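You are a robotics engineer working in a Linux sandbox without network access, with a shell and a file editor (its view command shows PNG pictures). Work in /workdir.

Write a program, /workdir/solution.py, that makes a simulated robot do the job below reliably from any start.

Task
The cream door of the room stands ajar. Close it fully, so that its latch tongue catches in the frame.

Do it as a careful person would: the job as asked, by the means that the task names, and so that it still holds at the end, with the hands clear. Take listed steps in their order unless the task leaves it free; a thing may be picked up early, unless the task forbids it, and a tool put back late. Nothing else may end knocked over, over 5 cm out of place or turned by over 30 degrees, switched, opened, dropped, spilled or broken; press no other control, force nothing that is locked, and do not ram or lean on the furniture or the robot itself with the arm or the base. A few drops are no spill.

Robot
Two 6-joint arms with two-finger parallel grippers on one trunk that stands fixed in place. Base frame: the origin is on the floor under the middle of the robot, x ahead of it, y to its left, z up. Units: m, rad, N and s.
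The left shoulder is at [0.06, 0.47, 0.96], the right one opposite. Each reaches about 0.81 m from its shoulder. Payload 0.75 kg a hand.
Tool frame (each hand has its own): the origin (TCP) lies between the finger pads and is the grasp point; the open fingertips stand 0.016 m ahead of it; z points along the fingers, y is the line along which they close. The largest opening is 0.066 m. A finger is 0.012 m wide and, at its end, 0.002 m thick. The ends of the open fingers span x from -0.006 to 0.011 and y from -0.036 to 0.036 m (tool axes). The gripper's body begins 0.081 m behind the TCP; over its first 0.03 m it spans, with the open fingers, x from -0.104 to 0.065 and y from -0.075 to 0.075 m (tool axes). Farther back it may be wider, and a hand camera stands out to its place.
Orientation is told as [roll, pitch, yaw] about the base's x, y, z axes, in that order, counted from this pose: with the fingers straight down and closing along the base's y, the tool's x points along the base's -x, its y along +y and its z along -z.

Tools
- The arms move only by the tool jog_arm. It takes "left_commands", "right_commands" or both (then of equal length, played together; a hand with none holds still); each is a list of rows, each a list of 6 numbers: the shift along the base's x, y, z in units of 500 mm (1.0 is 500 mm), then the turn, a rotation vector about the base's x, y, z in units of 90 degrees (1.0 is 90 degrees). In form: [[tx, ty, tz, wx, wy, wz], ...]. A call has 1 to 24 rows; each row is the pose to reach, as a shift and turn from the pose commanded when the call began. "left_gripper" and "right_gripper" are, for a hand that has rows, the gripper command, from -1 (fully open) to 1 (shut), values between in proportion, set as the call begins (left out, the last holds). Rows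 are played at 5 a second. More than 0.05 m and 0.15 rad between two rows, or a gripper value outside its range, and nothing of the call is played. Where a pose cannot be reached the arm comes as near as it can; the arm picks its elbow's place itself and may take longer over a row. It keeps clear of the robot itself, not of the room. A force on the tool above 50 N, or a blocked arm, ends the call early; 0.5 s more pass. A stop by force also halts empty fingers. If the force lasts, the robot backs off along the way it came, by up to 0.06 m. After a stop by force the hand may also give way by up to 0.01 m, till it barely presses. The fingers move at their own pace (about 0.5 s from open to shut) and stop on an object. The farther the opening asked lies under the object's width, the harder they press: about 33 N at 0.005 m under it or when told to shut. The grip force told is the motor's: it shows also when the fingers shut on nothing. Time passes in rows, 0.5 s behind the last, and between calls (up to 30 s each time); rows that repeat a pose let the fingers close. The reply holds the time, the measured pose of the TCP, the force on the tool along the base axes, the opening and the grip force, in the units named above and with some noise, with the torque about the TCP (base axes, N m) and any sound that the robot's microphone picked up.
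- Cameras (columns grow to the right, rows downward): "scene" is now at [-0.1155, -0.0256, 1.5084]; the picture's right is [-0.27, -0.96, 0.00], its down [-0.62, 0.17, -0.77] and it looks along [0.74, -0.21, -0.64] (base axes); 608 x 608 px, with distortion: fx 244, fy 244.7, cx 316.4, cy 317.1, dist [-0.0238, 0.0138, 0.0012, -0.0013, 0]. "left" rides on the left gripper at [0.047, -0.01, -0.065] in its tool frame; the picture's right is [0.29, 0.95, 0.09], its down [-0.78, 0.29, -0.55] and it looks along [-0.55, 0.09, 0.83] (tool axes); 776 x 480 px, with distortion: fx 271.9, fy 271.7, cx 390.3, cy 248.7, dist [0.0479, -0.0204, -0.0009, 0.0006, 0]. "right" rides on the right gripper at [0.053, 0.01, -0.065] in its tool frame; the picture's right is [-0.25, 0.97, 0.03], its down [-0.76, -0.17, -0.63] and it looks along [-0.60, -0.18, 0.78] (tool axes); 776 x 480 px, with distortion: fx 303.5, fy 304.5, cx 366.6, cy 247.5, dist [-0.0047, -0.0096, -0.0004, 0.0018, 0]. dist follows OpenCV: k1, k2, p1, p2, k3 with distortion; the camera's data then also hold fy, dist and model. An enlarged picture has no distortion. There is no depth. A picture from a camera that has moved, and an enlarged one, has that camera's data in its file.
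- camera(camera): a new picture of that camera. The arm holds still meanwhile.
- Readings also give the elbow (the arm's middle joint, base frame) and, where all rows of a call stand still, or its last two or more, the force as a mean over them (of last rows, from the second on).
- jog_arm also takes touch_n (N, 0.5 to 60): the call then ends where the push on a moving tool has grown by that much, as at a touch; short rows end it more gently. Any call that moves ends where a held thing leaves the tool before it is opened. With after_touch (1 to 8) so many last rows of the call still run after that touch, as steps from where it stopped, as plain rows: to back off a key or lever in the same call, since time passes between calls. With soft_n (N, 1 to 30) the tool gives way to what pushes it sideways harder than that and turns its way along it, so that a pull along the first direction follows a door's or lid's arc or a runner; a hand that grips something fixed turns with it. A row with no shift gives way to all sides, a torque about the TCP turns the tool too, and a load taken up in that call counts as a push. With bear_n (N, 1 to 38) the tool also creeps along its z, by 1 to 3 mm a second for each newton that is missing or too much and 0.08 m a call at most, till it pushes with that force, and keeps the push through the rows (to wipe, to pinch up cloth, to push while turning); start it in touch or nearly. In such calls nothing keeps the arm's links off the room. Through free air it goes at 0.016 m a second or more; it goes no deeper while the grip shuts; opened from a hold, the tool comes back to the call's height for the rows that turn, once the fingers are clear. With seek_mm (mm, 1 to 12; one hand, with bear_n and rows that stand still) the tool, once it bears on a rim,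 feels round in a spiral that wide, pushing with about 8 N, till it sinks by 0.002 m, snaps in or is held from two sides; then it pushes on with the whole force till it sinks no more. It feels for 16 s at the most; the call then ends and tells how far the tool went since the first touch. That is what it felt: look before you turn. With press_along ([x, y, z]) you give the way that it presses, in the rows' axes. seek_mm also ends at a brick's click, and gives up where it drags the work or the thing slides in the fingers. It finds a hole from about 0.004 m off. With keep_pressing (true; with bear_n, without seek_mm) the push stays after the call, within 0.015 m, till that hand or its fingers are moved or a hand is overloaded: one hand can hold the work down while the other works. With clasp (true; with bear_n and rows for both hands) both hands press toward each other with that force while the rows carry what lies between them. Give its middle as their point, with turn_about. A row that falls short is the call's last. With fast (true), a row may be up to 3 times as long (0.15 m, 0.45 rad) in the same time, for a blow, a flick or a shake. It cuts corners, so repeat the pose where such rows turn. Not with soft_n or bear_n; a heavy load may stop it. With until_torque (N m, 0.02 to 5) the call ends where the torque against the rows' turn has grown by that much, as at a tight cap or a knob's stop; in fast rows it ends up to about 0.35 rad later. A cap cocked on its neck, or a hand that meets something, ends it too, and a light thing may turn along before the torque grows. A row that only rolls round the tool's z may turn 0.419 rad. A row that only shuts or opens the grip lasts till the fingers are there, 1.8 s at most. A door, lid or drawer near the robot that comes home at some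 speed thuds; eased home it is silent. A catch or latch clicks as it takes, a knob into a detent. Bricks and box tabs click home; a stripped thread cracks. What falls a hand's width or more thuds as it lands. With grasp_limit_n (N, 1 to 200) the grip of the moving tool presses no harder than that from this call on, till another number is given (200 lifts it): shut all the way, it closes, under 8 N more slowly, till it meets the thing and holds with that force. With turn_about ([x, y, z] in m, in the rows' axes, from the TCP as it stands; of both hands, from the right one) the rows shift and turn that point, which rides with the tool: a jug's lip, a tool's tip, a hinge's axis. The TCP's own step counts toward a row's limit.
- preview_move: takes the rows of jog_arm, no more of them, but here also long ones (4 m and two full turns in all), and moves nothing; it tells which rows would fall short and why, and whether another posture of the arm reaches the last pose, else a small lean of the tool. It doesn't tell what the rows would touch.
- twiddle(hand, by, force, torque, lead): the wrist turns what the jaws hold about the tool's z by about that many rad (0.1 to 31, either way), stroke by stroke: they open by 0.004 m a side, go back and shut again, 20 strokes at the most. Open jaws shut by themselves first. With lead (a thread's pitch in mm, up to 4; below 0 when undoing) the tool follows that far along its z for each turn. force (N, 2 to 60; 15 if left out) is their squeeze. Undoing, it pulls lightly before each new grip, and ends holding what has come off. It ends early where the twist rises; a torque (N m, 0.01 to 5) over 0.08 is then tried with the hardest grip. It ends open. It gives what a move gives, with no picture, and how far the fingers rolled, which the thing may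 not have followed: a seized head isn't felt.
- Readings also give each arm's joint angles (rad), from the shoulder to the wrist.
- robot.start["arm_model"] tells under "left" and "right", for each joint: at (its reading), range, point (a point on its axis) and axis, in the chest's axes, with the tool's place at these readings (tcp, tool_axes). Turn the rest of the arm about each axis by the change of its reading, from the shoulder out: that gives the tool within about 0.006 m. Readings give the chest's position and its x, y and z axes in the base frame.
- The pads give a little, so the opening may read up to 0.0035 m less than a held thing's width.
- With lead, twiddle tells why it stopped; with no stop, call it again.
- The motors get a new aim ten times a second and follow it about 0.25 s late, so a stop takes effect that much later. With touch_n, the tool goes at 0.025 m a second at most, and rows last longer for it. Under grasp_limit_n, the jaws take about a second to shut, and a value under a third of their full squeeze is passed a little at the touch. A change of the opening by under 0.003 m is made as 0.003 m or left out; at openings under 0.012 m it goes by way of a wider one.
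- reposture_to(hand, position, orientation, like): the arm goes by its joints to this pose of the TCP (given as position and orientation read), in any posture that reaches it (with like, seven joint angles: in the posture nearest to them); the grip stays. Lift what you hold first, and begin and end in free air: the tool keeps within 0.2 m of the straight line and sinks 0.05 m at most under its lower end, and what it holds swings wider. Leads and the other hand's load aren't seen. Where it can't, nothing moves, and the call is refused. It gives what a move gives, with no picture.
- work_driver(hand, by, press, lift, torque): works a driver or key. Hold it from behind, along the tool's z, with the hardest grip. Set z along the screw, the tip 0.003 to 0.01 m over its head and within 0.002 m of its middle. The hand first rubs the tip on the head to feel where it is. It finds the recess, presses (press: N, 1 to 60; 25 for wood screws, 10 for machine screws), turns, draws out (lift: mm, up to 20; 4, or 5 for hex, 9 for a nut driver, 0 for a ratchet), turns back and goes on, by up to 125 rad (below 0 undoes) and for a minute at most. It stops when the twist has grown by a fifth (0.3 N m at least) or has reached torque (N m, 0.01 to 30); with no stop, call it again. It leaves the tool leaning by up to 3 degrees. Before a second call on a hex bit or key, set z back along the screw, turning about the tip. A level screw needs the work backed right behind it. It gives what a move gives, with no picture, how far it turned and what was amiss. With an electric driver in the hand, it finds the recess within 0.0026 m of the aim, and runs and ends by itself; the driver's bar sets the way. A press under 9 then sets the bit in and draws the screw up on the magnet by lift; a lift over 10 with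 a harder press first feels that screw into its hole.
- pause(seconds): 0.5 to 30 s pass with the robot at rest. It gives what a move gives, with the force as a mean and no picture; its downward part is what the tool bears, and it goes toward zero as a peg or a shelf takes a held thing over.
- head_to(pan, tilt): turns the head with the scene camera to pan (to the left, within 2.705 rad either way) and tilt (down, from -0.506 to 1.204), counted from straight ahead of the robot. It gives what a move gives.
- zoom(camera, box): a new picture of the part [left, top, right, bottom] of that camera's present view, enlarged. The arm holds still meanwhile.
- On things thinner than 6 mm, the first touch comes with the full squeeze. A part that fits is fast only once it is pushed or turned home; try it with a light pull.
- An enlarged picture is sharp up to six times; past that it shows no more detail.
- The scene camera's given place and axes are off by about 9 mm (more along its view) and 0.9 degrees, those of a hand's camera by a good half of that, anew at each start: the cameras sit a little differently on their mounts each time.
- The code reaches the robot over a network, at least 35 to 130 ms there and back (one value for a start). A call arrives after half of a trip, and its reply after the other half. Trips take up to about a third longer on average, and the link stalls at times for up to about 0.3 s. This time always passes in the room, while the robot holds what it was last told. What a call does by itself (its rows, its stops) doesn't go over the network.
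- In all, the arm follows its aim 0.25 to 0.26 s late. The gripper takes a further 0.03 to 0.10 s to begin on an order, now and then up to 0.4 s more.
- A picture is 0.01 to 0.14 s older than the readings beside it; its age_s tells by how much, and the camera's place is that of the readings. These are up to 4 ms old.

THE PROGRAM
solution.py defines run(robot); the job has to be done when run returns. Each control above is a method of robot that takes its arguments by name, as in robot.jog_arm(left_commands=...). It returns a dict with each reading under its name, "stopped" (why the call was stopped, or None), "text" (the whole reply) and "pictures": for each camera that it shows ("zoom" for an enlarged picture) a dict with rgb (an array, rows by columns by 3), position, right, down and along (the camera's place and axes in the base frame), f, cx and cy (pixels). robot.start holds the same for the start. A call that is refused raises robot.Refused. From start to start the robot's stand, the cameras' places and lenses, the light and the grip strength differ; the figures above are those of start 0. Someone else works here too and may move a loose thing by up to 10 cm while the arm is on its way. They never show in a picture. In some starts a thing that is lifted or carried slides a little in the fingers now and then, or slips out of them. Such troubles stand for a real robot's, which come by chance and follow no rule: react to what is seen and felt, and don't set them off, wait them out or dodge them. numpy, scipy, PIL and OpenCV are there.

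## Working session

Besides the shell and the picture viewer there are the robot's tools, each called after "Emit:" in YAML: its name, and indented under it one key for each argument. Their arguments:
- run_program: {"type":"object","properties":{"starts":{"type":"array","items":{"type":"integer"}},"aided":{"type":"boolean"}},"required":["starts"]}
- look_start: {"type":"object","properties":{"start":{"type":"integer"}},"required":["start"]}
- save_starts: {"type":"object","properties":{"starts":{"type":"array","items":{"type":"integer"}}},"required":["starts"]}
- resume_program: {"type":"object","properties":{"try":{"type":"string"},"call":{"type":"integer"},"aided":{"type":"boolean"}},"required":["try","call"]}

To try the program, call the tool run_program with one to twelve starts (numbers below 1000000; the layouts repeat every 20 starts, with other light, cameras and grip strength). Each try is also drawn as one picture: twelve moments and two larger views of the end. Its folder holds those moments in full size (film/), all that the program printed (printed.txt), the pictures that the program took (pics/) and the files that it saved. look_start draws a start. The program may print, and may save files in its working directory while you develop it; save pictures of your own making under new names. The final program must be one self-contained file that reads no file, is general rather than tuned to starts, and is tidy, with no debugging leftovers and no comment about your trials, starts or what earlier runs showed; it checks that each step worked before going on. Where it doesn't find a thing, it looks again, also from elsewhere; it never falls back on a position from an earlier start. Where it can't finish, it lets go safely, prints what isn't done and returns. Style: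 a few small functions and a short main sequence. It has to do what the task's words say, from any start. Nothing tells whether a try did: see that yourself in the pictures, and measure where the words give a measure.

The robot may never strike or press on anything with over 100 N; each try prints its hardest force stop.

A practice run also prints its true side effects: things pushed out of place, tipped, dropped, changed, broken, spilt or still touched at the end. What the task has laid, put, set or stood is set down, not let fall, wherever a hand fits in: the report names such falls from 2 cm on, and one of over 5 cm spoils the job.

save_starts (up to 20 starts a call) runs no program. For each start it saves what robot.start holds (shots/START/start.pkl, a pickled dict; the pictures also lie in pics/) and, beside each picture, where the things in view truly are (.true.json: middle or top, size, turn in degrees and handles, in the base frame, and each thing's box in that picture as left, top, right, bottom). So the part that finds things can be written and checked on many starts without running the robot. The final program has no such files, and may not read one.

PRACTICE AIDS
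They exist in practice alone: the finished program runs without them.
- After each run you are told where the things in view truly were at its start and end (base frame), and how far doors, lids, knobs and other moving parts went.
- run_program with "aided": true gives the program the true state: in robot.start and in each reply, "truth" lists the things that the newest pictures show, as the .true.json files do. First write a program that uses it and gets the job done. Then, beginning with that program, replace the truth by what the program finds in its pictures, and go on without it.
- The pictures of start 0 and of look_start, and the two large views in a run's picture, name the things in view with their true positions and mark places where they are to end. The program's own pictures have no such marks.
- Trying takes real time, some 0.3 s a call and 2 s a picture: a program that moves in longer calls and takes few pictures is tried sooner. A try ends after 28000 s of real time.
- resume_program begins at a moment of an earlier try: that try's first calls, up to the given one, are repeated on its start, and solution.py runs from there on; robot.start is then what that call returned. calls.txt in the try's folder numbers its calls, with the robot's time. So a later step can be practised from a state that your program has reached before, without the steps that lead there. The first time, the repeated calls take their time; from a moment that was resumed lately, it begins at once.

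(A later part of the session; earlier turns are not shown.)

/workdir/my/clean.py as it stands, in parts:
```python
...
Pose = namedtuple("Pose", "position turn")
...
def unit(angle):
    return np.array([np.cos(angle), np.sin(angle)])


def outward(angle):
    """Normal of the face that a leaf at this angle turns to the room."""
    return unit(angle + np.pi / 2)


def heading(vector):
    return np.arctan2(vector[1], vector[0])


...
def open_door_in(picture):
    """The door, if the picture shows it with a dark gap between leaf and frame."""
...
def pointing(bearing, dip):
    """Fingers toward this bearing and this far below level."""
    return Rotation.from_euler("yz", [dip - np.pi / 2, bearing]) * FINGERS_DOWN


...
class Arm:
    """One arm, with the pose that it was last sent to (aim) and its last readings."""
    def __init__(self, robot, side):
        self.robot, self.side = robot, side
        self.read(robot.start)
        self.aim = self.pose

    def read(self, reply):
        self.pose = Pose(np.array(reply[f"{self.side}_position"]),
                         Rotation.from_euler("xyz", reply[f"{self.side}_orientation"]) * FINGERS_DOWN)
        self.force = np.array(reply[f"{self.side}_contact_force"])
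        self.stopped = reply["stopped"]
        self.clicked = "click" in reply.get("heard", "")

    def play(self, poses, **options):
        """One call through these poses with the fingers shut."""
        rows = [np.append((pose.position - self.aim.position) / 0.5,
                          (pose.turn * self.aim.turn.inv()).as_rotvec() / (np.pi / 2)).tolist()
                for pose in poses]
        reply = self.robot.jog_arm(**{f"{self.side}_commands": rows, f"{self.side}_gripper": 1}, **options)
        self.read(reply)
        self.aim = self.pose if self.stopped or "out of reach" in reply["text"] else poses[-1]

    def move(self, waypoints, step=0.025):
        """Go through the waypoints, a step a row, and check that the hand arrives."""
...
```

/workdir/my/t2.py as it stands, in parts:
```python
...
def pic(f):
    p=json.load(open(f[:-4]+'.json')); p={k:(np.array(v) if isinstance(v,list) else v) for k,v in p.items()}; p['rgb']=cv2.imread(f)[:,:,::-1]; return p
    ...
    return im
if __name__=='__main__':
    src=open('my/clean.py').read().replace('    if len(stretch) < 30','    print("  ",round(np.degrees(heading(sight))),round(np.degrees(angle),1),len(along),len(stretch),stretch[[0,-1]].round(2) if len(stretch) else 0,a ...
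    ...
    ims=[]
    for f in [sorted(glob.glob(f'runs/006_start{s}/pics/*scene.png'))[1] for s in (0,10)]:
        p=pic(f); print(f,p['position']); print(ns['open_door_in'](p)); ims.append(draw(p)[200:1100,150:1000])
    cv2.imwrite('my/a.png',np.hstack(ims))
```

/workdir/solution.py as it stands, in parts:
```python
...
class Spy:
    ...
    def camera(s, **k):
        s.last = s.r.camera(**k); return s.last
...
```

Emit:
run_program:
  starts: [7,10,30,172]

```text
start 7: the program ran to its end; ended at 62 s after 32 calls; force stops 0; side effects: none; picture: runs/010_start7/film.png
truly, at the start (base frame, m): door middle [0.716, 0.137, 1.005], turned to 25.0 degrees (shut 0.0, open 100.0); door lever middle [0.451, 0.021, 1.026], turned to -0.0 degrees (shut 0.0, open 40.0)
truly, at the end (base frame, m): door middle [0.824, 0.007, 1.005], turned to -0.0 degrees (shut 0.0, open 100.0)
truly, parts that move: door turns from 0 (shut) to 100 (open) degrees: 25 at the start, -0 to 25 on the way, -0 at the end; door lever turns from 0 (shut) to 40 (open) degrees: -0 at the start, -0 to -0 on the way, -0 at the end
l  [0.254, 0.306, 1.133] F [10, -9, 6] 2.6
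look ([1.075, 0.308], 23.5)
r  [0.096, -0.237, 1.135] F [-1, -10, -8] 9.4
r  [0.052, -0.204, 1.134] F [0, -10, -8] 10.8
l  [0.379, 0.133, 1.148] F [2, 2, 7] 13.6
l  [0.455, -0.026, 1.14] F [-11, 15, -6] 18.9
l  [0.494, -0.086, 1.138] F [-15, 21, -9] 21.5
l  [0.248, 0.31, 1.136] F [-8, 5, -10] 26.2
look ([1.072, 0.306], 36.2)
r  [0.46, -0.06, 1.167] F [-11, -24, -6] 32.8
r 12 [0.491, -0.094, 1.151] F [10, 24, 3] 35.4
r 12 [0.522, -0.133, 1.151] F [6, 9, -2] 37.9
r 12 [0.552, -0.176, 1.164] F [-7, -8, -4] 40.5
r 12 [0.57, -0.194, 1.168] F [-35, -18, -9] 43.0
r 12 [0.57, -0.194, 1.167] F [-4, 16, 7] 45.7
r  [0.57, -0.194, 1.167] F [-10, 13, 5] 46.5
r  [0.571, -0.195, 1.167] F [-9, 16, 5] 47.2
r  [0.572, -0.195, 1.167] F [-11, 17, 4] 48.0
r  [0.572, -0.196, 1.167] F [-13, 15, 4] 48.8
r  [0.573, -0.197, 1.167] F [-12, 17, 5] 49.5
r  [0.574, -0.197, 1.167] F [-13, 18, 4] 50.3
r  [0.575, -0.198, 1.167] F [-14, 17, 4] 51.0
r  [0.576, -0.199, 1.167] F [-16, 19, 5] 51.8
r  [0.576, -0.199, 1.167] F [-15, 19, 6] 52.5
r  [0.584, -0.206, 1.167] F [-5, 16, 6] 53.3 ('heard', 'click')
r  [0.548, -0.188, 1.152] F [18, 20, 2] 54.9
r  [0.099, -0.2, 1.139] F [1, 12, 11] 60.2
r  [0.062, -0.208, 1.134] F [1, 10, 9] 61.2
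look None
The door is shut: its latch clicked and no gap shows.

start 10: the program ran to its end; ended at 63 s after 29 calls; force stops 1, the hardest at 50 N; side effects: none; picture: runs/010_start10/film.png
truly, at the start (base frame, m): door middle [0.782, 0.118, 1.003], turned to 25.0 degrees (shut 0.0, open 100.0); door lever middle [0.512, 0.017, 1.025], turned to -0.0 degrees (shut 0.0, open 40.0)
truly, at the end (base frame, m): door middle [0.883, -0.018, 1.003], turned to -0.0 degrees (shut 0.0, open 100.0)
truly, parts that move: door turns from 0 (shut) to 100 (open) degrees: 25 at the start, -0 to 25 on the way, -0 at the end; door lever turns from 0 (shut) to 40 (open) degrees: -0 at the start, -0 to -0 on the way, -0 at the end
l  [0.255, 0.306, 1.132] F [9, -9, 7] 2.2
look ([1.145, 0.286], 21.1)
r  [0.096, -0.237, 1.134] F [0, -10, -9] 9.1
r  [0.052, -0.204, 1.132] F [1, -12, -9] 10.6
l  [0.442, 0.139, 1.147] F [0, 0, 6] 13.4
l  [0.512, -0.024, 1.137] F [-15, 16, -7] 18.9
l  [0.533, -0.061, 1.136] F [-19, 22, -9] 20.8
l  [0.253, 0.307, 1.128] F [2, -2, -6] 25.5
look ([1.143, 0.284], 32.1)
r  [0.474, -0.061, 1.167] F [-12, -22, -8] 32.3
r  [0.503, -0.042, 1.167] F [-13, -24, -6] 33.3
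r 12 [0.533, -0.077, 1.148] F [14, 26, 3] 36.0
r 12 [0.561, -0.118, 1.148] F [-2, -2, -7] 38.6
r 12 [0.589, -0.163, 1.162] F [-7, -5, -4] 41.2
r 12 [0.62, -0.203, 1.168] F [-20, -18, -7] 43.8
r 12 [0.632, -0.204, 1.17] F [-33, -16, -8] 46.4
r 12 [0.636, -0.206, 1.169] F [-18, 3, 0] 49.1
r  [0.636, -0.205, 1.169] F [-1, 20, 9] 49.9
r  [0.637, -0.204, 1.168] F [-10, 15, 4] 50.7
r  [0.638, -0.205, 1.168] F [-6, 18, 6] 51.5
r  [0.639, -0.206, 1.168] F [-11, 15, 4] 52.4
r  [0.645, -0.211, 1.167] F [-3, -3, -2] 53.5 ('heard', 'click') ('stops so far', '1, the hardest at 50 N') ('stopped in row 1 (right hand)', 'the force on the tool passed its limit at 50 N (the readings are from after the stop); the commanded pose is now the measured one')
r  [0.601, -0.175, 1.155] F [22, 21, 4] 54.9 ('stops so far', '1, the hardest at 50 N')
r  [0.162, -0.169, 1.152] F [3, 16, 9] 60.4 ('stops so far', '1, the hardest at 50 N')
r  [0.05, -0.201, 1.141] F [1, 13, 11] 62.2 ('stops so far', '1, the hardest at 50 N')
look None
The door is shut: its latch clicked and no gap shows.

start 30: the program ran to its end; ended at 178 s after 117 calls; force stops 0; side effects: none; picture: runs/010_start30/film.png
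truly, at the start (base frame, m): door middle [0.782, 0.118, 1.003], turned to 25.0 degrees (shut 0.0, open 100.0); door lever middle [0.512, 0.017, 1.025], turned to -0.0 degrees (shut 0.0, open 40.0)
truly, at the end (base frame, m): door middle [0.875, -0.011, 1.003], turned to 1.6 degrees (shut 0.0, open 100.0)
truly, parts that move: door turns from 0 (shut) to 100 (open) degrees: 25 at the start, 1.3 to 25 on the way, 1.6 at the end; door lever turns from 0 (shut) to 40 (open) degrees: -0 at the start, -0 to -0 on the way, -0 at the end
-11, -22, -8] 133.7 ('stops so far', 2)
r  [0.499, -0.052, 1.176] F [-13, -23, -8] 134.7 ('stops so far', 2)
r 12 [0.528, -0.086, 1.158] F [14, 25, 2] 137.4 ('stops so far', 2)
r 12 [0.556, -0.129, 1.158] F [10, 12, -1] 140.0 ('stops so far', 2)
r 12 [0.583, -0.173, 1.166] F [-10, -11, -7] 142.7 ('stops so far', 2)
r 12 [0.615, -0.213, 1.168] F [-4, -2, -3] 145.3 ('stops so far', 2)
r 12 [0.62, -0.213, 1.173] F [-37, -16, -10] 147.9 ('stops so far', 2)
r  [0.62, -0.213, 1.173] F [-5, 14, 4] 148.7 ('stops so far', 2)
r  [0.62, -0.213, 1.173] F [-12, 10, 2] 149.6 ('stops so far', 2)
r  [0.62, -0.213, 1.173] F [-4, 21, 5] 150.4 ('stops so far', 2)
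r  [0.621, -0.212, 1.173] F [-10, 16, 3] 151.2 ('stops so far', 2)
r  [0.621, -0.212, 1.173] F [-3, 25, 7] 152.0 ('stops so far', 2)
r  [0.621, -0.212, 1.173] F [-18, 13, 1] 152.8 ('stops so far', 2)
r  [0.622, -0.212, 1.173] F [-8, 24, 6] 153.7 ('stops so far', 2)
r  [0.622, -0.213, 1.173] F [-8, 25, 6] 154.5 ('stops so far', 2)
r  [0.623, -0.212, 1.173] F [-16, 18, 3] 155.3 ('stops so far', 2)
r  [0.623, -0.212, 1.173] F [-8, 27, 6] 156.2 ('stops so far', 2)
r  [0.624, -0.212, 1.173] F [-25, 13, -1] 157.0 ('stops so far', 2)
r  [0.624, -0.211, 1.173] F [-11, 25, 5] 157.8 ('stops so far', 2)
r  [0.625, -0.21, 1.173] F [-12, 26, 5] 158.7 ('stops so far', 2)
r  [0.626, -0.21, 1.172] F [-10, 28, 6] 159.5 ('stops so far', 2)
r  [0.626, -0.209, 1.172] F [-18, 24, 3] 160.3 ('stops so far', 2)
r  [0.627, -0.208, 1.173] F [-18, 25, 2] 161.1 ('stops so far', 2)
r  [0.628, -0.208, 1.173] F [-26, 18, 0] 162.0 ('stops so far', 2)
r  [0.628, -0.208, 1.172] F [-14, 30, 5] 162.8 ('stops so far', 2)
r  [0.629, -0.207, 1.172] F [-18, 27, 2] 163.6 ('stops so far', 2)
r  [0.63, -0.207, 1.173] F [-14, 31, 5] 164.5 ('stops so far', 2)
r  [0.63, -0.206, 1.173] F [-25, 24, 1] 165.3 ('stops so far', 2)
r  [0.631, -0.205, 1.173] F [-20, 29, 3] 166.1 ('stops so far', 2)
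r  [0.631, -0.205, 1.173] F [-14, 34, 7] 167.0 ('stops so far', 2)
r  [0.632, -0.205, 1.173] F [-32, 19, -2] 167.8 ('stops so far', 2)
r  [0.632, -0.204, 1.172] F [-8, -6, -4] 168.9 ('stops so far', 3) ('stopped in row 1 (right hand)', 'the arm was blocked (hand on something outside); the commanded pose is now the measured one')
r  [0.591, -0.164, 1.158] F [21, 22, 4] 170.6 ('stops so far', 3)
r  [0.143, -0.175, 1.148] F [3, 15, 8] 176.0 ('stops so far', 3)
r  [0.051, -0.2, 1.141] F [1, 14, 10] 177.6 ('stops so far', 3)
Closing the door is not done: its latch did not catch.

start 172: the program ran to its end; ended at 67 s after 30 calls; force stops 0; side effects: none; picture: runs/010_start172/film.png
truly, at the start (base frame, m): door middle [0.59, -0.152, 0.996], turned to 25.0 degrees (shut 0.0, open 100.0); door lever middle [0.31, -0.222, 1.018], turned to -0.0 degrees (shut 0.0, open 40.0)
truly, at the end (base frame, m): door middle [0.674, -0.298, 0.996], turned to 0.2 degrees (shut 0.0, open 100.0)
truly, parts that move: door turns from 0 (shut) to 100 (open) degrees: 25 at the start, 0.2 to 25 on the way, 0.2 at the end; door lever turns from 0 (shut) to 40 (open) degrees: -0 at the start, -0 to -0 on the way, -0 at the end
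l  [0.256, 0.308, 1.129] F [10, -7, 6] 2.4
look ([0.963, -0.02], 14.6)
r  [0.084, -0.316, 1.131] F [0, -8, -8] 9.4
r  [0.052, -0.204, 1.13] F [1, -10, -8] 11.6
l  [0.253, -0.084, 1.136] F [-5, 14, -3] 15.4
l  [0.286, -0.209, 1.134] F [-9, 27, -8] 19.3
l  [0.253, 0.304, 1.128] F [7, -7, 1] 24.3
look ([0.962, -0.02], 15.9)
r  [0.256, -0.159, 1.172] F [-2, 0, 5] 29.2
r 12 [0.27, -0.2, 1.164] F [0, 16, 0] 31.8
r 12 [0.284, -0.244, 1.166] F [2, 15, 0] 34.3
r 12 [0.3, -0.283, 1.166] F [3, 14, 1] 36.9
r 12 [0.316, -0.318, 1.167] F [3, 14, 1] 39.5
r 12 [0.332, -0.348, 1.167] F [2, 9, -2] 42.1
r 12 [0.354, -0.388, 1.167] F [1, 6, -1] 44.6
r 12 [0.372, -0.414, 1.166] F [3, 7, -2] 47.2
r 12 [0.391, -0.436, 1.166] F [8, 12, 0] 49.8
r 12 [0.408, -0.459, 1.165] F [-4, 17, 0] 52.4
r 12 [0.408, -0.459, 1.165] F [-5, 16, 0] 54.9
r  [0.408, -0.46, 1.165] F [-8, 18, -1] 55.7
r  [0.41, -0.462, 1.165] F [-7, 18, 0] 56.5
r  [0.411, -0.463, 1.165] F [-11, 20, 1] 57.3
r  [0.414, -0.47, 1.166] F [2, 8, 0] 58.0 ('heard', 'click')
r  [0.377, -0.427, 1.168] F [1, -2, -3] 59.6
r  [0.072, -0.201, 1.142] F [-2, 14, 9] 65.0
r  [0.053, -0.204, 1.133] F [-2, 13, 8] 66.0
look None
The door is shut: its latch clicked and no gap shows.
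```

View /workdir/runs/010_start30/film.png

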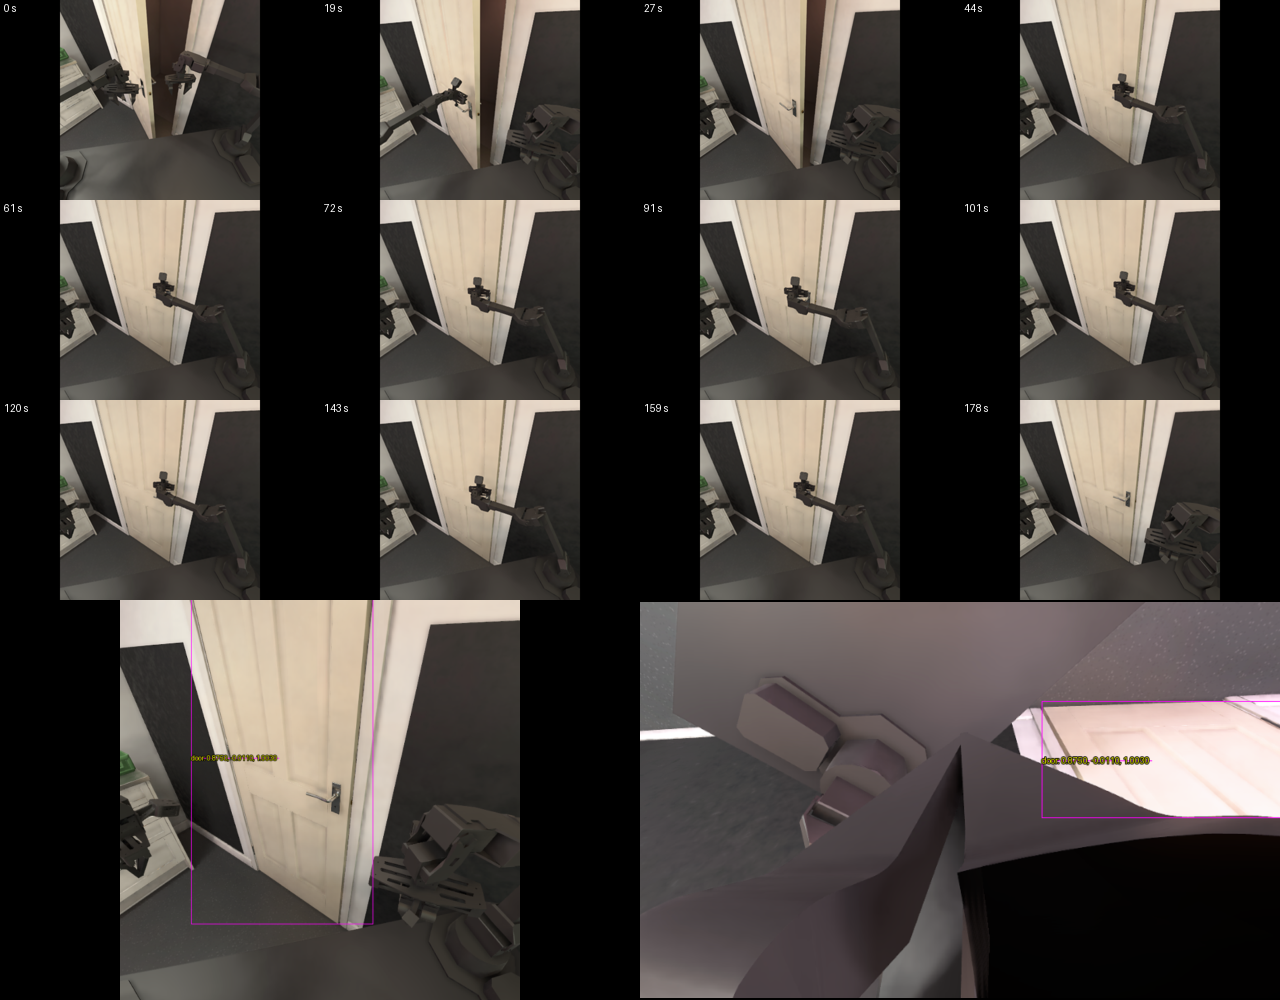

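```bash
cd /workdir; head -46 runs/010_start30/printed.txt | tail -38 | cut -c1-70; sed -n 15,22p runs/010_start30/calls.txt | tr '\n' ';'; ls runs/010_start30/film
```

```text
look ([1.152, 0.262], 30.4)
r  [0.471, -0.062, 1.168] F [-11, -18, -6] 32.1
r  [0.503, -0.046, 1.167] F [-15, -24, -6] 33.3
r 12 [0.529, -0.079, 1.148] F [14, 26, 2] 36.0
r 12 [0.553, -0.118, 1.15] F [-4, -5, -7] 38.6
r 12 [0.58, -0.162, 1.158] F [-10, -11, -5] 41.2
r 12 [0.61, -0.201, 1.167] F [-22, -17, -7] 44.0
r 12 [0.621, -0.211, 1.168] F [-29, -12, -6] 46.6
r 12 [0.623, -0.21, 1.168] F [-6, 13, 4] 49.2
r  [0.624, -0.209, 1.168] F [-15, 7, 1] 50.1
r  [0.624, -0.208, 1.168] F [-3, 20, 7] 51.0
r  [0.625, -0.208, 1.168] F [-7, 17, 6] 51.8
r  [0.625, -0.208, 1.168] F [-7, 20, 7] 52.6
r  [0.626, -0.208, 1.168] F [-6, 22, 7] 53.4
r  [0.626, -0.207, 1.167] F [-7, 24, 7] 54.2
r  [0.627, -0.207, 1.167] F [-12, 20, 5] 55.1
r  [0.627, -0.207, 1.167] F [-8, 25, 7] 55.9
r  [0.628, -0.207, 1.167] F [-14, 20, 3] 56.8
r  [0.629, -0.206, 1.167] F [-16, 20, 3] 57.6
r  [0.629, -0.206, 1.167] F [-9, 28, 7] 58.4
r  [0.63, -0.206, 1.167] F [-11, 27, 8] 59.2
r  [0.63, -0.205, 1.167] F [-13, 25, 4] 60.0
r  [0.63, -0.205, 1.167] F [-19, 22, 3] 60.9
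r  [0.631, -0.204, 1.167] F [-15, 27, 7] 61.7
r  [0.632, -0.204, 1.167] F [-16, 24, 5] 62.5
r  [0.632, -0.203, 1.167] F [-23, 21, 3] 63.4
r  [0.633, -0.203, 1.167] F [-30, 14, -2] 64.2
r  [0.633, -0.202, 1.166] F [-11, 32, 7] 65.0
r  [0.634, -0.202, 1.166] F [-25, 22, 3] 65.8
r  [0.634, -0.202, 1.166] F [-13, 33, 7] 66.7
r  [0.635, -0.201, 1.166] F [-28, 21, 1] 67.5
r  [0.636, -0.2, 1.166] F [-22, 27, 4] 68.4
r  [0.636, -0.2, 1.166] F [-13, 35, 7] 69.2
r  [0.636, -0.199, 1.165] F [-6, -4, -2] 70.3 ('stops so far', 1) ('st
r  [0.593, -0.16, 1.153] F [22, 22, 3] 71.9 ('stops so far', 1)
r  [0.144, -0.173, 1.149] F [3, 15, 8] 77.4 ('stops so far', 1)
r  [0.05, -0.199, 1.142] F [0, 13, 10] 79.0 ('stops so far', 1)
r  [0.469, -0.068, 1.178] F [-12, -21, -7] 84.4 ('stops so far', 1)
15 38.6 s jog_arm;16 41.2 s jog_arm;17 44.0 s jog_arm;18 46.6 s jog_arm;19 49.2 s jog_arm;20 50.1 s jog_arm;21 51.0 s jog_arm;22 51.8 s jog_arm;00_0s.png
01_19s.png
02_27s.png
03_44s.png
04_61s.png
05_72s.png
06_91s.png
07_101s.png
08_120s.png
09_143s.png
10_159s.png
11_178s.png
```

```bash
cd /workdir; cat my/clean.py > solution.py; cat >> solution.py <<'E'

def run(robot):
    right = Arm(robot, 'right'); hinge = np.array([1.141, 0.279])
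    for i in range(50):
        ang = heading(hinge - right.pose.position[:2]) + 0.02
        F = right.force
        n, t = F[:2] @ outward(ang), F[:2] @ unit(ang)
        tr = ''
        if i % 3 == 0 or right.clicked or right.stopped:
            r = robot.camera(camera='scene'); T = r['truth']; T = T['things'] if isinstance(T, dict) else T
            tr = [x['now'] for x in T if x['name'] == 'door'], r['right_joint angles']
        print(i, right.pose.position.round(4), 'dev %.3f n %.0f t %.0f z %.0f |%.0f|' % (np.linalg.norm(right.aim.position - right.pose.position), n, t, F[2], np.linalg.norm(F)), right.clicked or '', right.stopped or '', tr)
        if right.clicked or right.stopped: break
        d = 0.0025 * unit(ang - np.pi / 2 - 0.15) + 0.00002 * (t + 0.3 * n) * unit(ang)
        right.play([Pose(right.aim.position + np.append(d, 0), right.aim.turn)])
E
```

```text
(no output)
```

Emit:
resume_program:
  try: "010_start30"
  call: 19
  aided: true

```text
start 30: the program crashed; ended at 49 s after 1 calls; force stops 0; side effects: panel door leaf is still touched; picture: runs/011_start30/film.png
truly, at the start (base frame, m): door middle [0.782, 0.118, 1.003], turned to 25.0 degrees (shut 0.0, open 100.0); door lever middle [0.512, 0.017, 1.025], turned to -0.0 degrees (shut 0.0, open 40.0)
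truly, at the end (base frame, m): door middle [0.876, -0.011, 1.003], turned to 1.5 degrees (shut 0.0, open 100.0); door lever middle [0.669, -0.212, 1.025], turned to -0.0 degrees (shut 0.0, open 40.0)
truly, parts that move: door turns from 0 (shut) to 100 (open) degrees: 25 at the start, 1.5 to 25 on the way, 1.5 at the end; door lever turns from 0 (shut) to 40 (open) degrees: -0 at the start, -0 to -0 on the way, -0 at the end
Traceback (most recent call last):
  File "solution.py", line 346, in run
    tr = [x['now'] for x in T if x['name'] == 'door'], r['right_joint angles']
                                                       ~^^^^^^^^^^^^^^^^^^^^^^
KeyError: 'right_joint angles'
```

```bash
cd /workdir; sed -i "s/, r\['right_joint angles'\]/, round(float(np.degrees(heading(right.pose.turn.apply([0,0,1])))))/" solution.py
```

```text
(no output)
```

Emit:
resume_program:
  try: "010_start30"
  call: 19
  aided: true

```text
start 30: the program ran to its end; ended at 71 s after 33 calls; force stops 0; side effects: panel door leaf is still touched; picture: runs/012_start30/film.png
truly, at the start (base frame, m): door middle [0.782, 0.118, 1.003], turned to 25.0 degrees (shut 0.0, open 100.0); door lever middle [0.512, 0.017, 1.025], turned to -0.0 degrees (shut 0.0, open 40.0)
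truly, at the end (base frame, m): door middle [0.876, -0.012, 1.003], turned to 1.4 degrees (shut 0.0, open 100.0); door lever middle [0.67, -0.213, 1.025], turned to -0.0 degrees (shut 0.0, open 40.0)
truly, parts that move: door turns from 0 (shut) to 100 (open) degrees: 25 at the start, 1.3 to 25 on the way, 1.4 at the end; door lever turns from 0 (shut) to 40 (open) degrees: -0 at the start, -0 to -0 on the way, -0 at the end
0 [ 0.6231 -0.2093  1.1683] dev 0.000 n 13 t 7 z 5 |16|   ([1.5], -30)
1 [ 0.6236 -0.2089  1.1683] dev 0.003 n 16 t -6 z 0 |17|   
2 [ 0.6241 -0.2083  1.1682] dev 0.005 n 17 t 2 z 4 |17|   
3 [ 0.625  -0.208   1.1679] dev 0.008 n 19 t -10 z -0 |21|   ([1.4], -30)
4 [ 0.6255 -0.2077  1.1679] dev 0.010 n 20 t 4 z 4 |21|   
5 [ 0.626  -0.2073  1.168 ] dev 0.013 n 22 t 5 z 6 |23|   
6 [ 0.6265 -0.2071  1.1679] dev 0.015 n 23 t 0 z 3 |24|   ([1.4], -29)
7 [ 0.6271 -0.2069  1.168 ] dev 0.017 n 24 t -1 z 3 |25|   
8 [ 0.6276 -0.2066  1.168 ] dev 0.020 n 24 t 3 z 4 |24|   
9 [ 0.6285 -0.2062  1.1678] dev 0.022 n 24 t -1 z 3 |24|   ([1.4], -28)
10 [ 0.629  -0.2056  1.1679] dev 0.025 n 26 t 8 z 7 |28|   
11 [ 0.6299 -0.2051  1.1676] dev 0.027 n 26 t 11 z 8 |29|   
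12 [ 0.6306 -0.2046  1.1675] dev 0.030 n 28 t 2 z 4 |28|   ([1.4], -27)
13 [ 0.6311 -0.2043  1.1674] dev 0.032 n 28 t 3 z 4 |28|   
14 [ 0.6315 -0.2035  1.1674] dev 0.035 n 29 t -7 z 1 |30|   
15 [ 0.6321 -0.2032  1.1674] dev 0.038 n 30 t -2 z 3 |30|   ([1.3], -27)
16 [ 0.6326 -0.2027  1.1674] dev 0.040 n 30 t -4 z 2 |31|   
17 [ 0.6337 -0.2022  1.1673] dev 0.043 n 32 t -20 z -3 |38|   
18 [ 0.6342 -0.2017  1.1672] dev 0.046 n 33 t -21 z -3 |39|   ([1.3], -26)
19 [ 0.6345 -0.2013  1.1672] dev 0.048 n 34 t -14 z -2 |37|   
20 [ 0.635  -0.2007  1.1671] dev 0.051 n 33 t -1 z 3 |33|   
21 [ 0.6358 -0.2001  1.167 ] dev 0.054 n 34 t -12 z -1 |36|   ([1.3], -25)
22 [ 0.6364 -0.1997  1.1669] dev 0.056 n 36 t -14 z -3 |39|   
23 [ 0.637  -0.1989  1.1668] dev 0.059 n 35 t -6 z 2 |35|   
24 [ 0.6371 -0.1978  1.1662] dev 0.000 n 0 t -7 z -3 |8|  stopped in row 1 (right hand): the arm was blocked (hand on something outside); the commanded pose is now the measured one ([1.4], -25)
```

```bash
cd /workdir; cat my/clean.py > solution.py; python3 - <<'E'
s=open('solution.py').read()
s=s.replace('f"{self.side}_gripper": 1}','f"{self.side}_gripper": self.grip}').replace("        self.robot, self.side = robot, side\n","        self.robot, self.side, self.grip = robot, side, 1\n").replace('''        self.stopped = reply["stopped"]''','''        self.stopped = reply["stopped"]; self.reply = reply''')
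s+='''
def run(robot):
    right = Arm(robot, 'right'); hinge = np.array([1.141, 0.279]); ang = np.radians(45.9 - 1.5)
    def show(tag):
        r = robot.camera(camera='scene'); T = r['truth']; T = T['things'] if isinstance(T, dict) else T
        p = right.reply
        print(tag, right.aim.position.round(3), right.pose.position.round(3), right.force, p['right_ft_torque'], p['right_grip_width'], p['right_joint angles'], p.get('heard'), right.stopped, 'reach' in p['text'], [x['now'] for x in T])
    def pt(along, off): return np.append(hinge - along * unit(ang) + off * outward(ang), 1.025)
    turn = pointing(ang - np.pi / 2 + 0.36, 0) * Rotation.from_euler('z', -np.pi / 2)
    out = np.append(outward(ang), 0)
    right.move([Pose(right.aim.position + 0.12 * out, pointing(ang - np.pi / 2 + 0.36, 0))])
    right.grip = -1
    right.move([Pose(pt(0.655, 0.12), turn)]); show('before'); robot.camera(camera='right')
    right.move([Pose(pt(0.655, 0.05), turn)], step=0.01); show('at'); robot.camera(camera='right')
    right.grip = 1
    right.play([right.aim] * 4); show('held')
    g = right.aim; piv = pt(0.72, 0.05)
    def P(a, d):
        R = Rotation.from_rotvec(a * out)
        return Pose(piv + R.apply(g.position - piv) - d * out, R * g.turn)
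    for a, d in [(.2, 0), (.4, 0), (.6, 0), (.75, 0), (.75, .015), (.75, .035), (.4, .035), (0, .035)]:
        right.move([P(a, d)], step=0.005); show((a, d))
    right.move([P(0, .02)]); right.grip = -1
    right.play([right.aim] * 4); show('open')
    right.move([Pose(pt(0.655, 0.12), turn)]); show('away')
'''
open('solution.py','w').write(s)
E
```

```text
(no output)
```

Emit:
resume_program:
  try: "010_start30"
  call: 19
  aided: true

```text
start 30: the program ran to its end; ended at 76 s after 30 calls; force stops 0; side effects: none; picture: runs/013_start30/film.png
truly, at the start (base frame, m): door middle [0.782, 0.118, 1.003], turned to 25.0 degrees (shut 0.0, open 100.0); door lever middle [0.512, 0.017, 1.025], turned to -0.0 degrees (shut 0.0, open 40.0)
truly, at the end (base frame, m): door middle [0.883, -0.018, 1.003], turned to -0.0 degrees (shut 0.0, open 100.0); door lever middle [0.681, -0.224, 1.025], turned to -0.0 degrees (shut 0.0, open 40.0)
truly, parts that move: door turns from 0 (shut) to 100 (open) degrees: 25 at the start, -0 to 25 on the way, -0 at the end; door lever turns from 0 (shut) to 40 (open) degrees: -0 at the start, -0 to 37.7 on the way, -0 at the end
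before [ 0.589 -0.094  1.025] [ 0.594 -0.113  1.023] [-17.1 -20.7   1.5] [0.07, 0.09, -0.21] 0.066 [0.895, 0.913, 0.0, 0.909, -1.639, 1.337, 0.258] None None False [1.5, -0.0]
at [ 0.638 -0.144  1.025] [ 0.647 -0.163  1.011] [11.  13.7 -1.6] [0.04, -0.02, -0.44] 0.066 [0.768, 0.916, 0.0, 0.937, -1.677, 1.211, 0.278] None None False [1.5, -0.0]
held [ 0.638 -0.144  1.025] [ 0.647 -0.163  1.028] [5.1 6.1 5.4] [-0.06, -0.08, -0.35] 0.0087 [0.766, 0.899, 0.0, 0.93, -1.696, 1.21, 0.278] None None False [1.5, -0.0]
(0.2, 0) [ 0.637 -0.144  1.012] [ 0.647 -0.163  1.022] [14.2 12.8  6.2] [0.36, -0.32, -0.81] 0.0087 [0.764, 0.89, 0.0, 0.932, -1.634, 1.192, 0.103] None None False [1.5, 7.0]
(0.4, 0) [ 0.634 -0.147  1.   ] [ 0.645 -0.165  1.01 ] [9.6 5.  6.2] [0.35, -0.19, -1.16] 0.0087 [0.764, 0.89, 0.0, 0.923, -1.557, 1.187, -0.12] None None False [1.5, 18.4]
(0.6, 0) [ 0.63  -0.151  0.988] [ 0.642 -0.166  1.   ] [21.7 14.4  5.8] [0.41, -0.3, -0.41] 0.0087 [0.766, 0.885, 0.0, 0.923, -1.487, 1.19, -0.332] None None False [1.6, 29.3]
(0.75, 0) [ 0.626 -0.156  0.981] [ 0.638 -0.168  0.993] [25.3 16.6  7.3] [0.45, -0.17, -0.31] 0.0087 [0.77, 0.885, 0.0, 0.922, -1.44, 1.204, -0.487] None None False [1.8, 37.4]
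(0.75, 0.015) [ 0.636 -0.166  0.981] [ 0.64  -0.169  0.992] [ 8.6 13.   6.3] [0.35, -0.35, -0.34] 0.0087 [0.764, 0.883, 0.0, 0.922, -1.433, 1.197, -0.497] None None False [1.6, 37.6]
(0.75, 0.035) [ 0.65  -0.181  0.981] [ 0.652 -0.183  0.992] [-9.3 -0.7  5.4] [0.31, -0.58, -0.6] 0.0087 [0.731, 0.883, 0.0, 0.916, -1.424, 1.169, -0.504] click None False [-0.0, 37.5]
(0.4, 0.035) [ 0.659 -0.172  1.   ] [ 0.658 -0.178  1.01 ] [-12.8   2.2   6.7] [0.59, -0.41, 0.36] 0.0087 [0.731, 0.883, 0.0, 0.923, -1.541, 1.145, -0.127] None None False [-0.0, 17.9]
(0, 0.035) [ 0.663 -0.169  1.025] [ 0.66  -0.176  1.027] [-21.7  -1.6   5. ] [-0.12, 0.45, 1.2] 0.0087 [0.731, 0.887, 0.0, 0.941, -1.682, 1.157, 0.267] thud None False [-0.0, -0.0]
open [ 0.652 -0.158  1.025] [ 0.659 -0.176  1.028] [0.  0.3 0. ] [0.12, 0.13, 0.12] 0.066 [0.733, 0.887, 0.0, 0.941, -1.691, 1.166, 0.276] None None False [-0.0, -0.0]
away [ 0.589 -0.094  1.025] [ 0.6   -0.114  1.024] [-16.3 -22.5   0.7] [-0.05, -0.02, 0.44] 0.066 [0.887, 0.918, 0.0, 0.899, -1.646, 1.319, 0.251] None None False [-0.0, -0.0]
```

```bash
cd /workdir; cat > my/t5.py <<'E'
from t2 import *; from geo import load; import os
def patch(p,d,res=.002):
    al=np.arange(.50,.783,res); z=np.arange(1.25,.8,-res); A,Z=np.meshgrid(al,z)
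    X=np.dstack([d.hinge-A[...,None]*sol.unit(d.angle),Z])-p['position']
    K=np.array([[p['f'],0,p['cx']],[0,p['fy'],p['cy']],[0,0,1]]); R=np.array([p['right'],p['down'],p['along']])
    u=cv2.projectPoints(X.reshape(-1,3)@R.T,np.zeros(3),np.zeros(3),K,p['dist'])[0].reshape(*A.shape,2).astype('float32')
    return cv2.remap(np.ascontiguousarray(p['rgb'][:,:,::-1]),u,None,cv2.INTER_LINEAR)
if __name__=='__main__':
    ps=[]
    for r in sorted(glob.glob('runs/008_*')+glob.glob('runs/010_*')):
        f=sorted(glob.glob(r+'/pics/*scene.png')); ps+=[pic(f[1]),pic(f[2])]
    ims=[patch(p,sol.open_door_in(p)) for p in ps]
    top=np.vstack([np.hstack(ims[0::2]),np.hstack(ims[1::2])])
    h=np.hstack([cv2.imread(f) for f in sorted(glob.glob('runs/013_start30/pics/*right.png'))[-2:]])
    h=cv2.resize(h,(top.shape[1],h.shape[0]*top.shape[1]//h.shape[1]))
    cv2.imwrite('my/a.png',np.vstack([top,h]))
E
python3 my/t5.py
```

```text
(no output)
```

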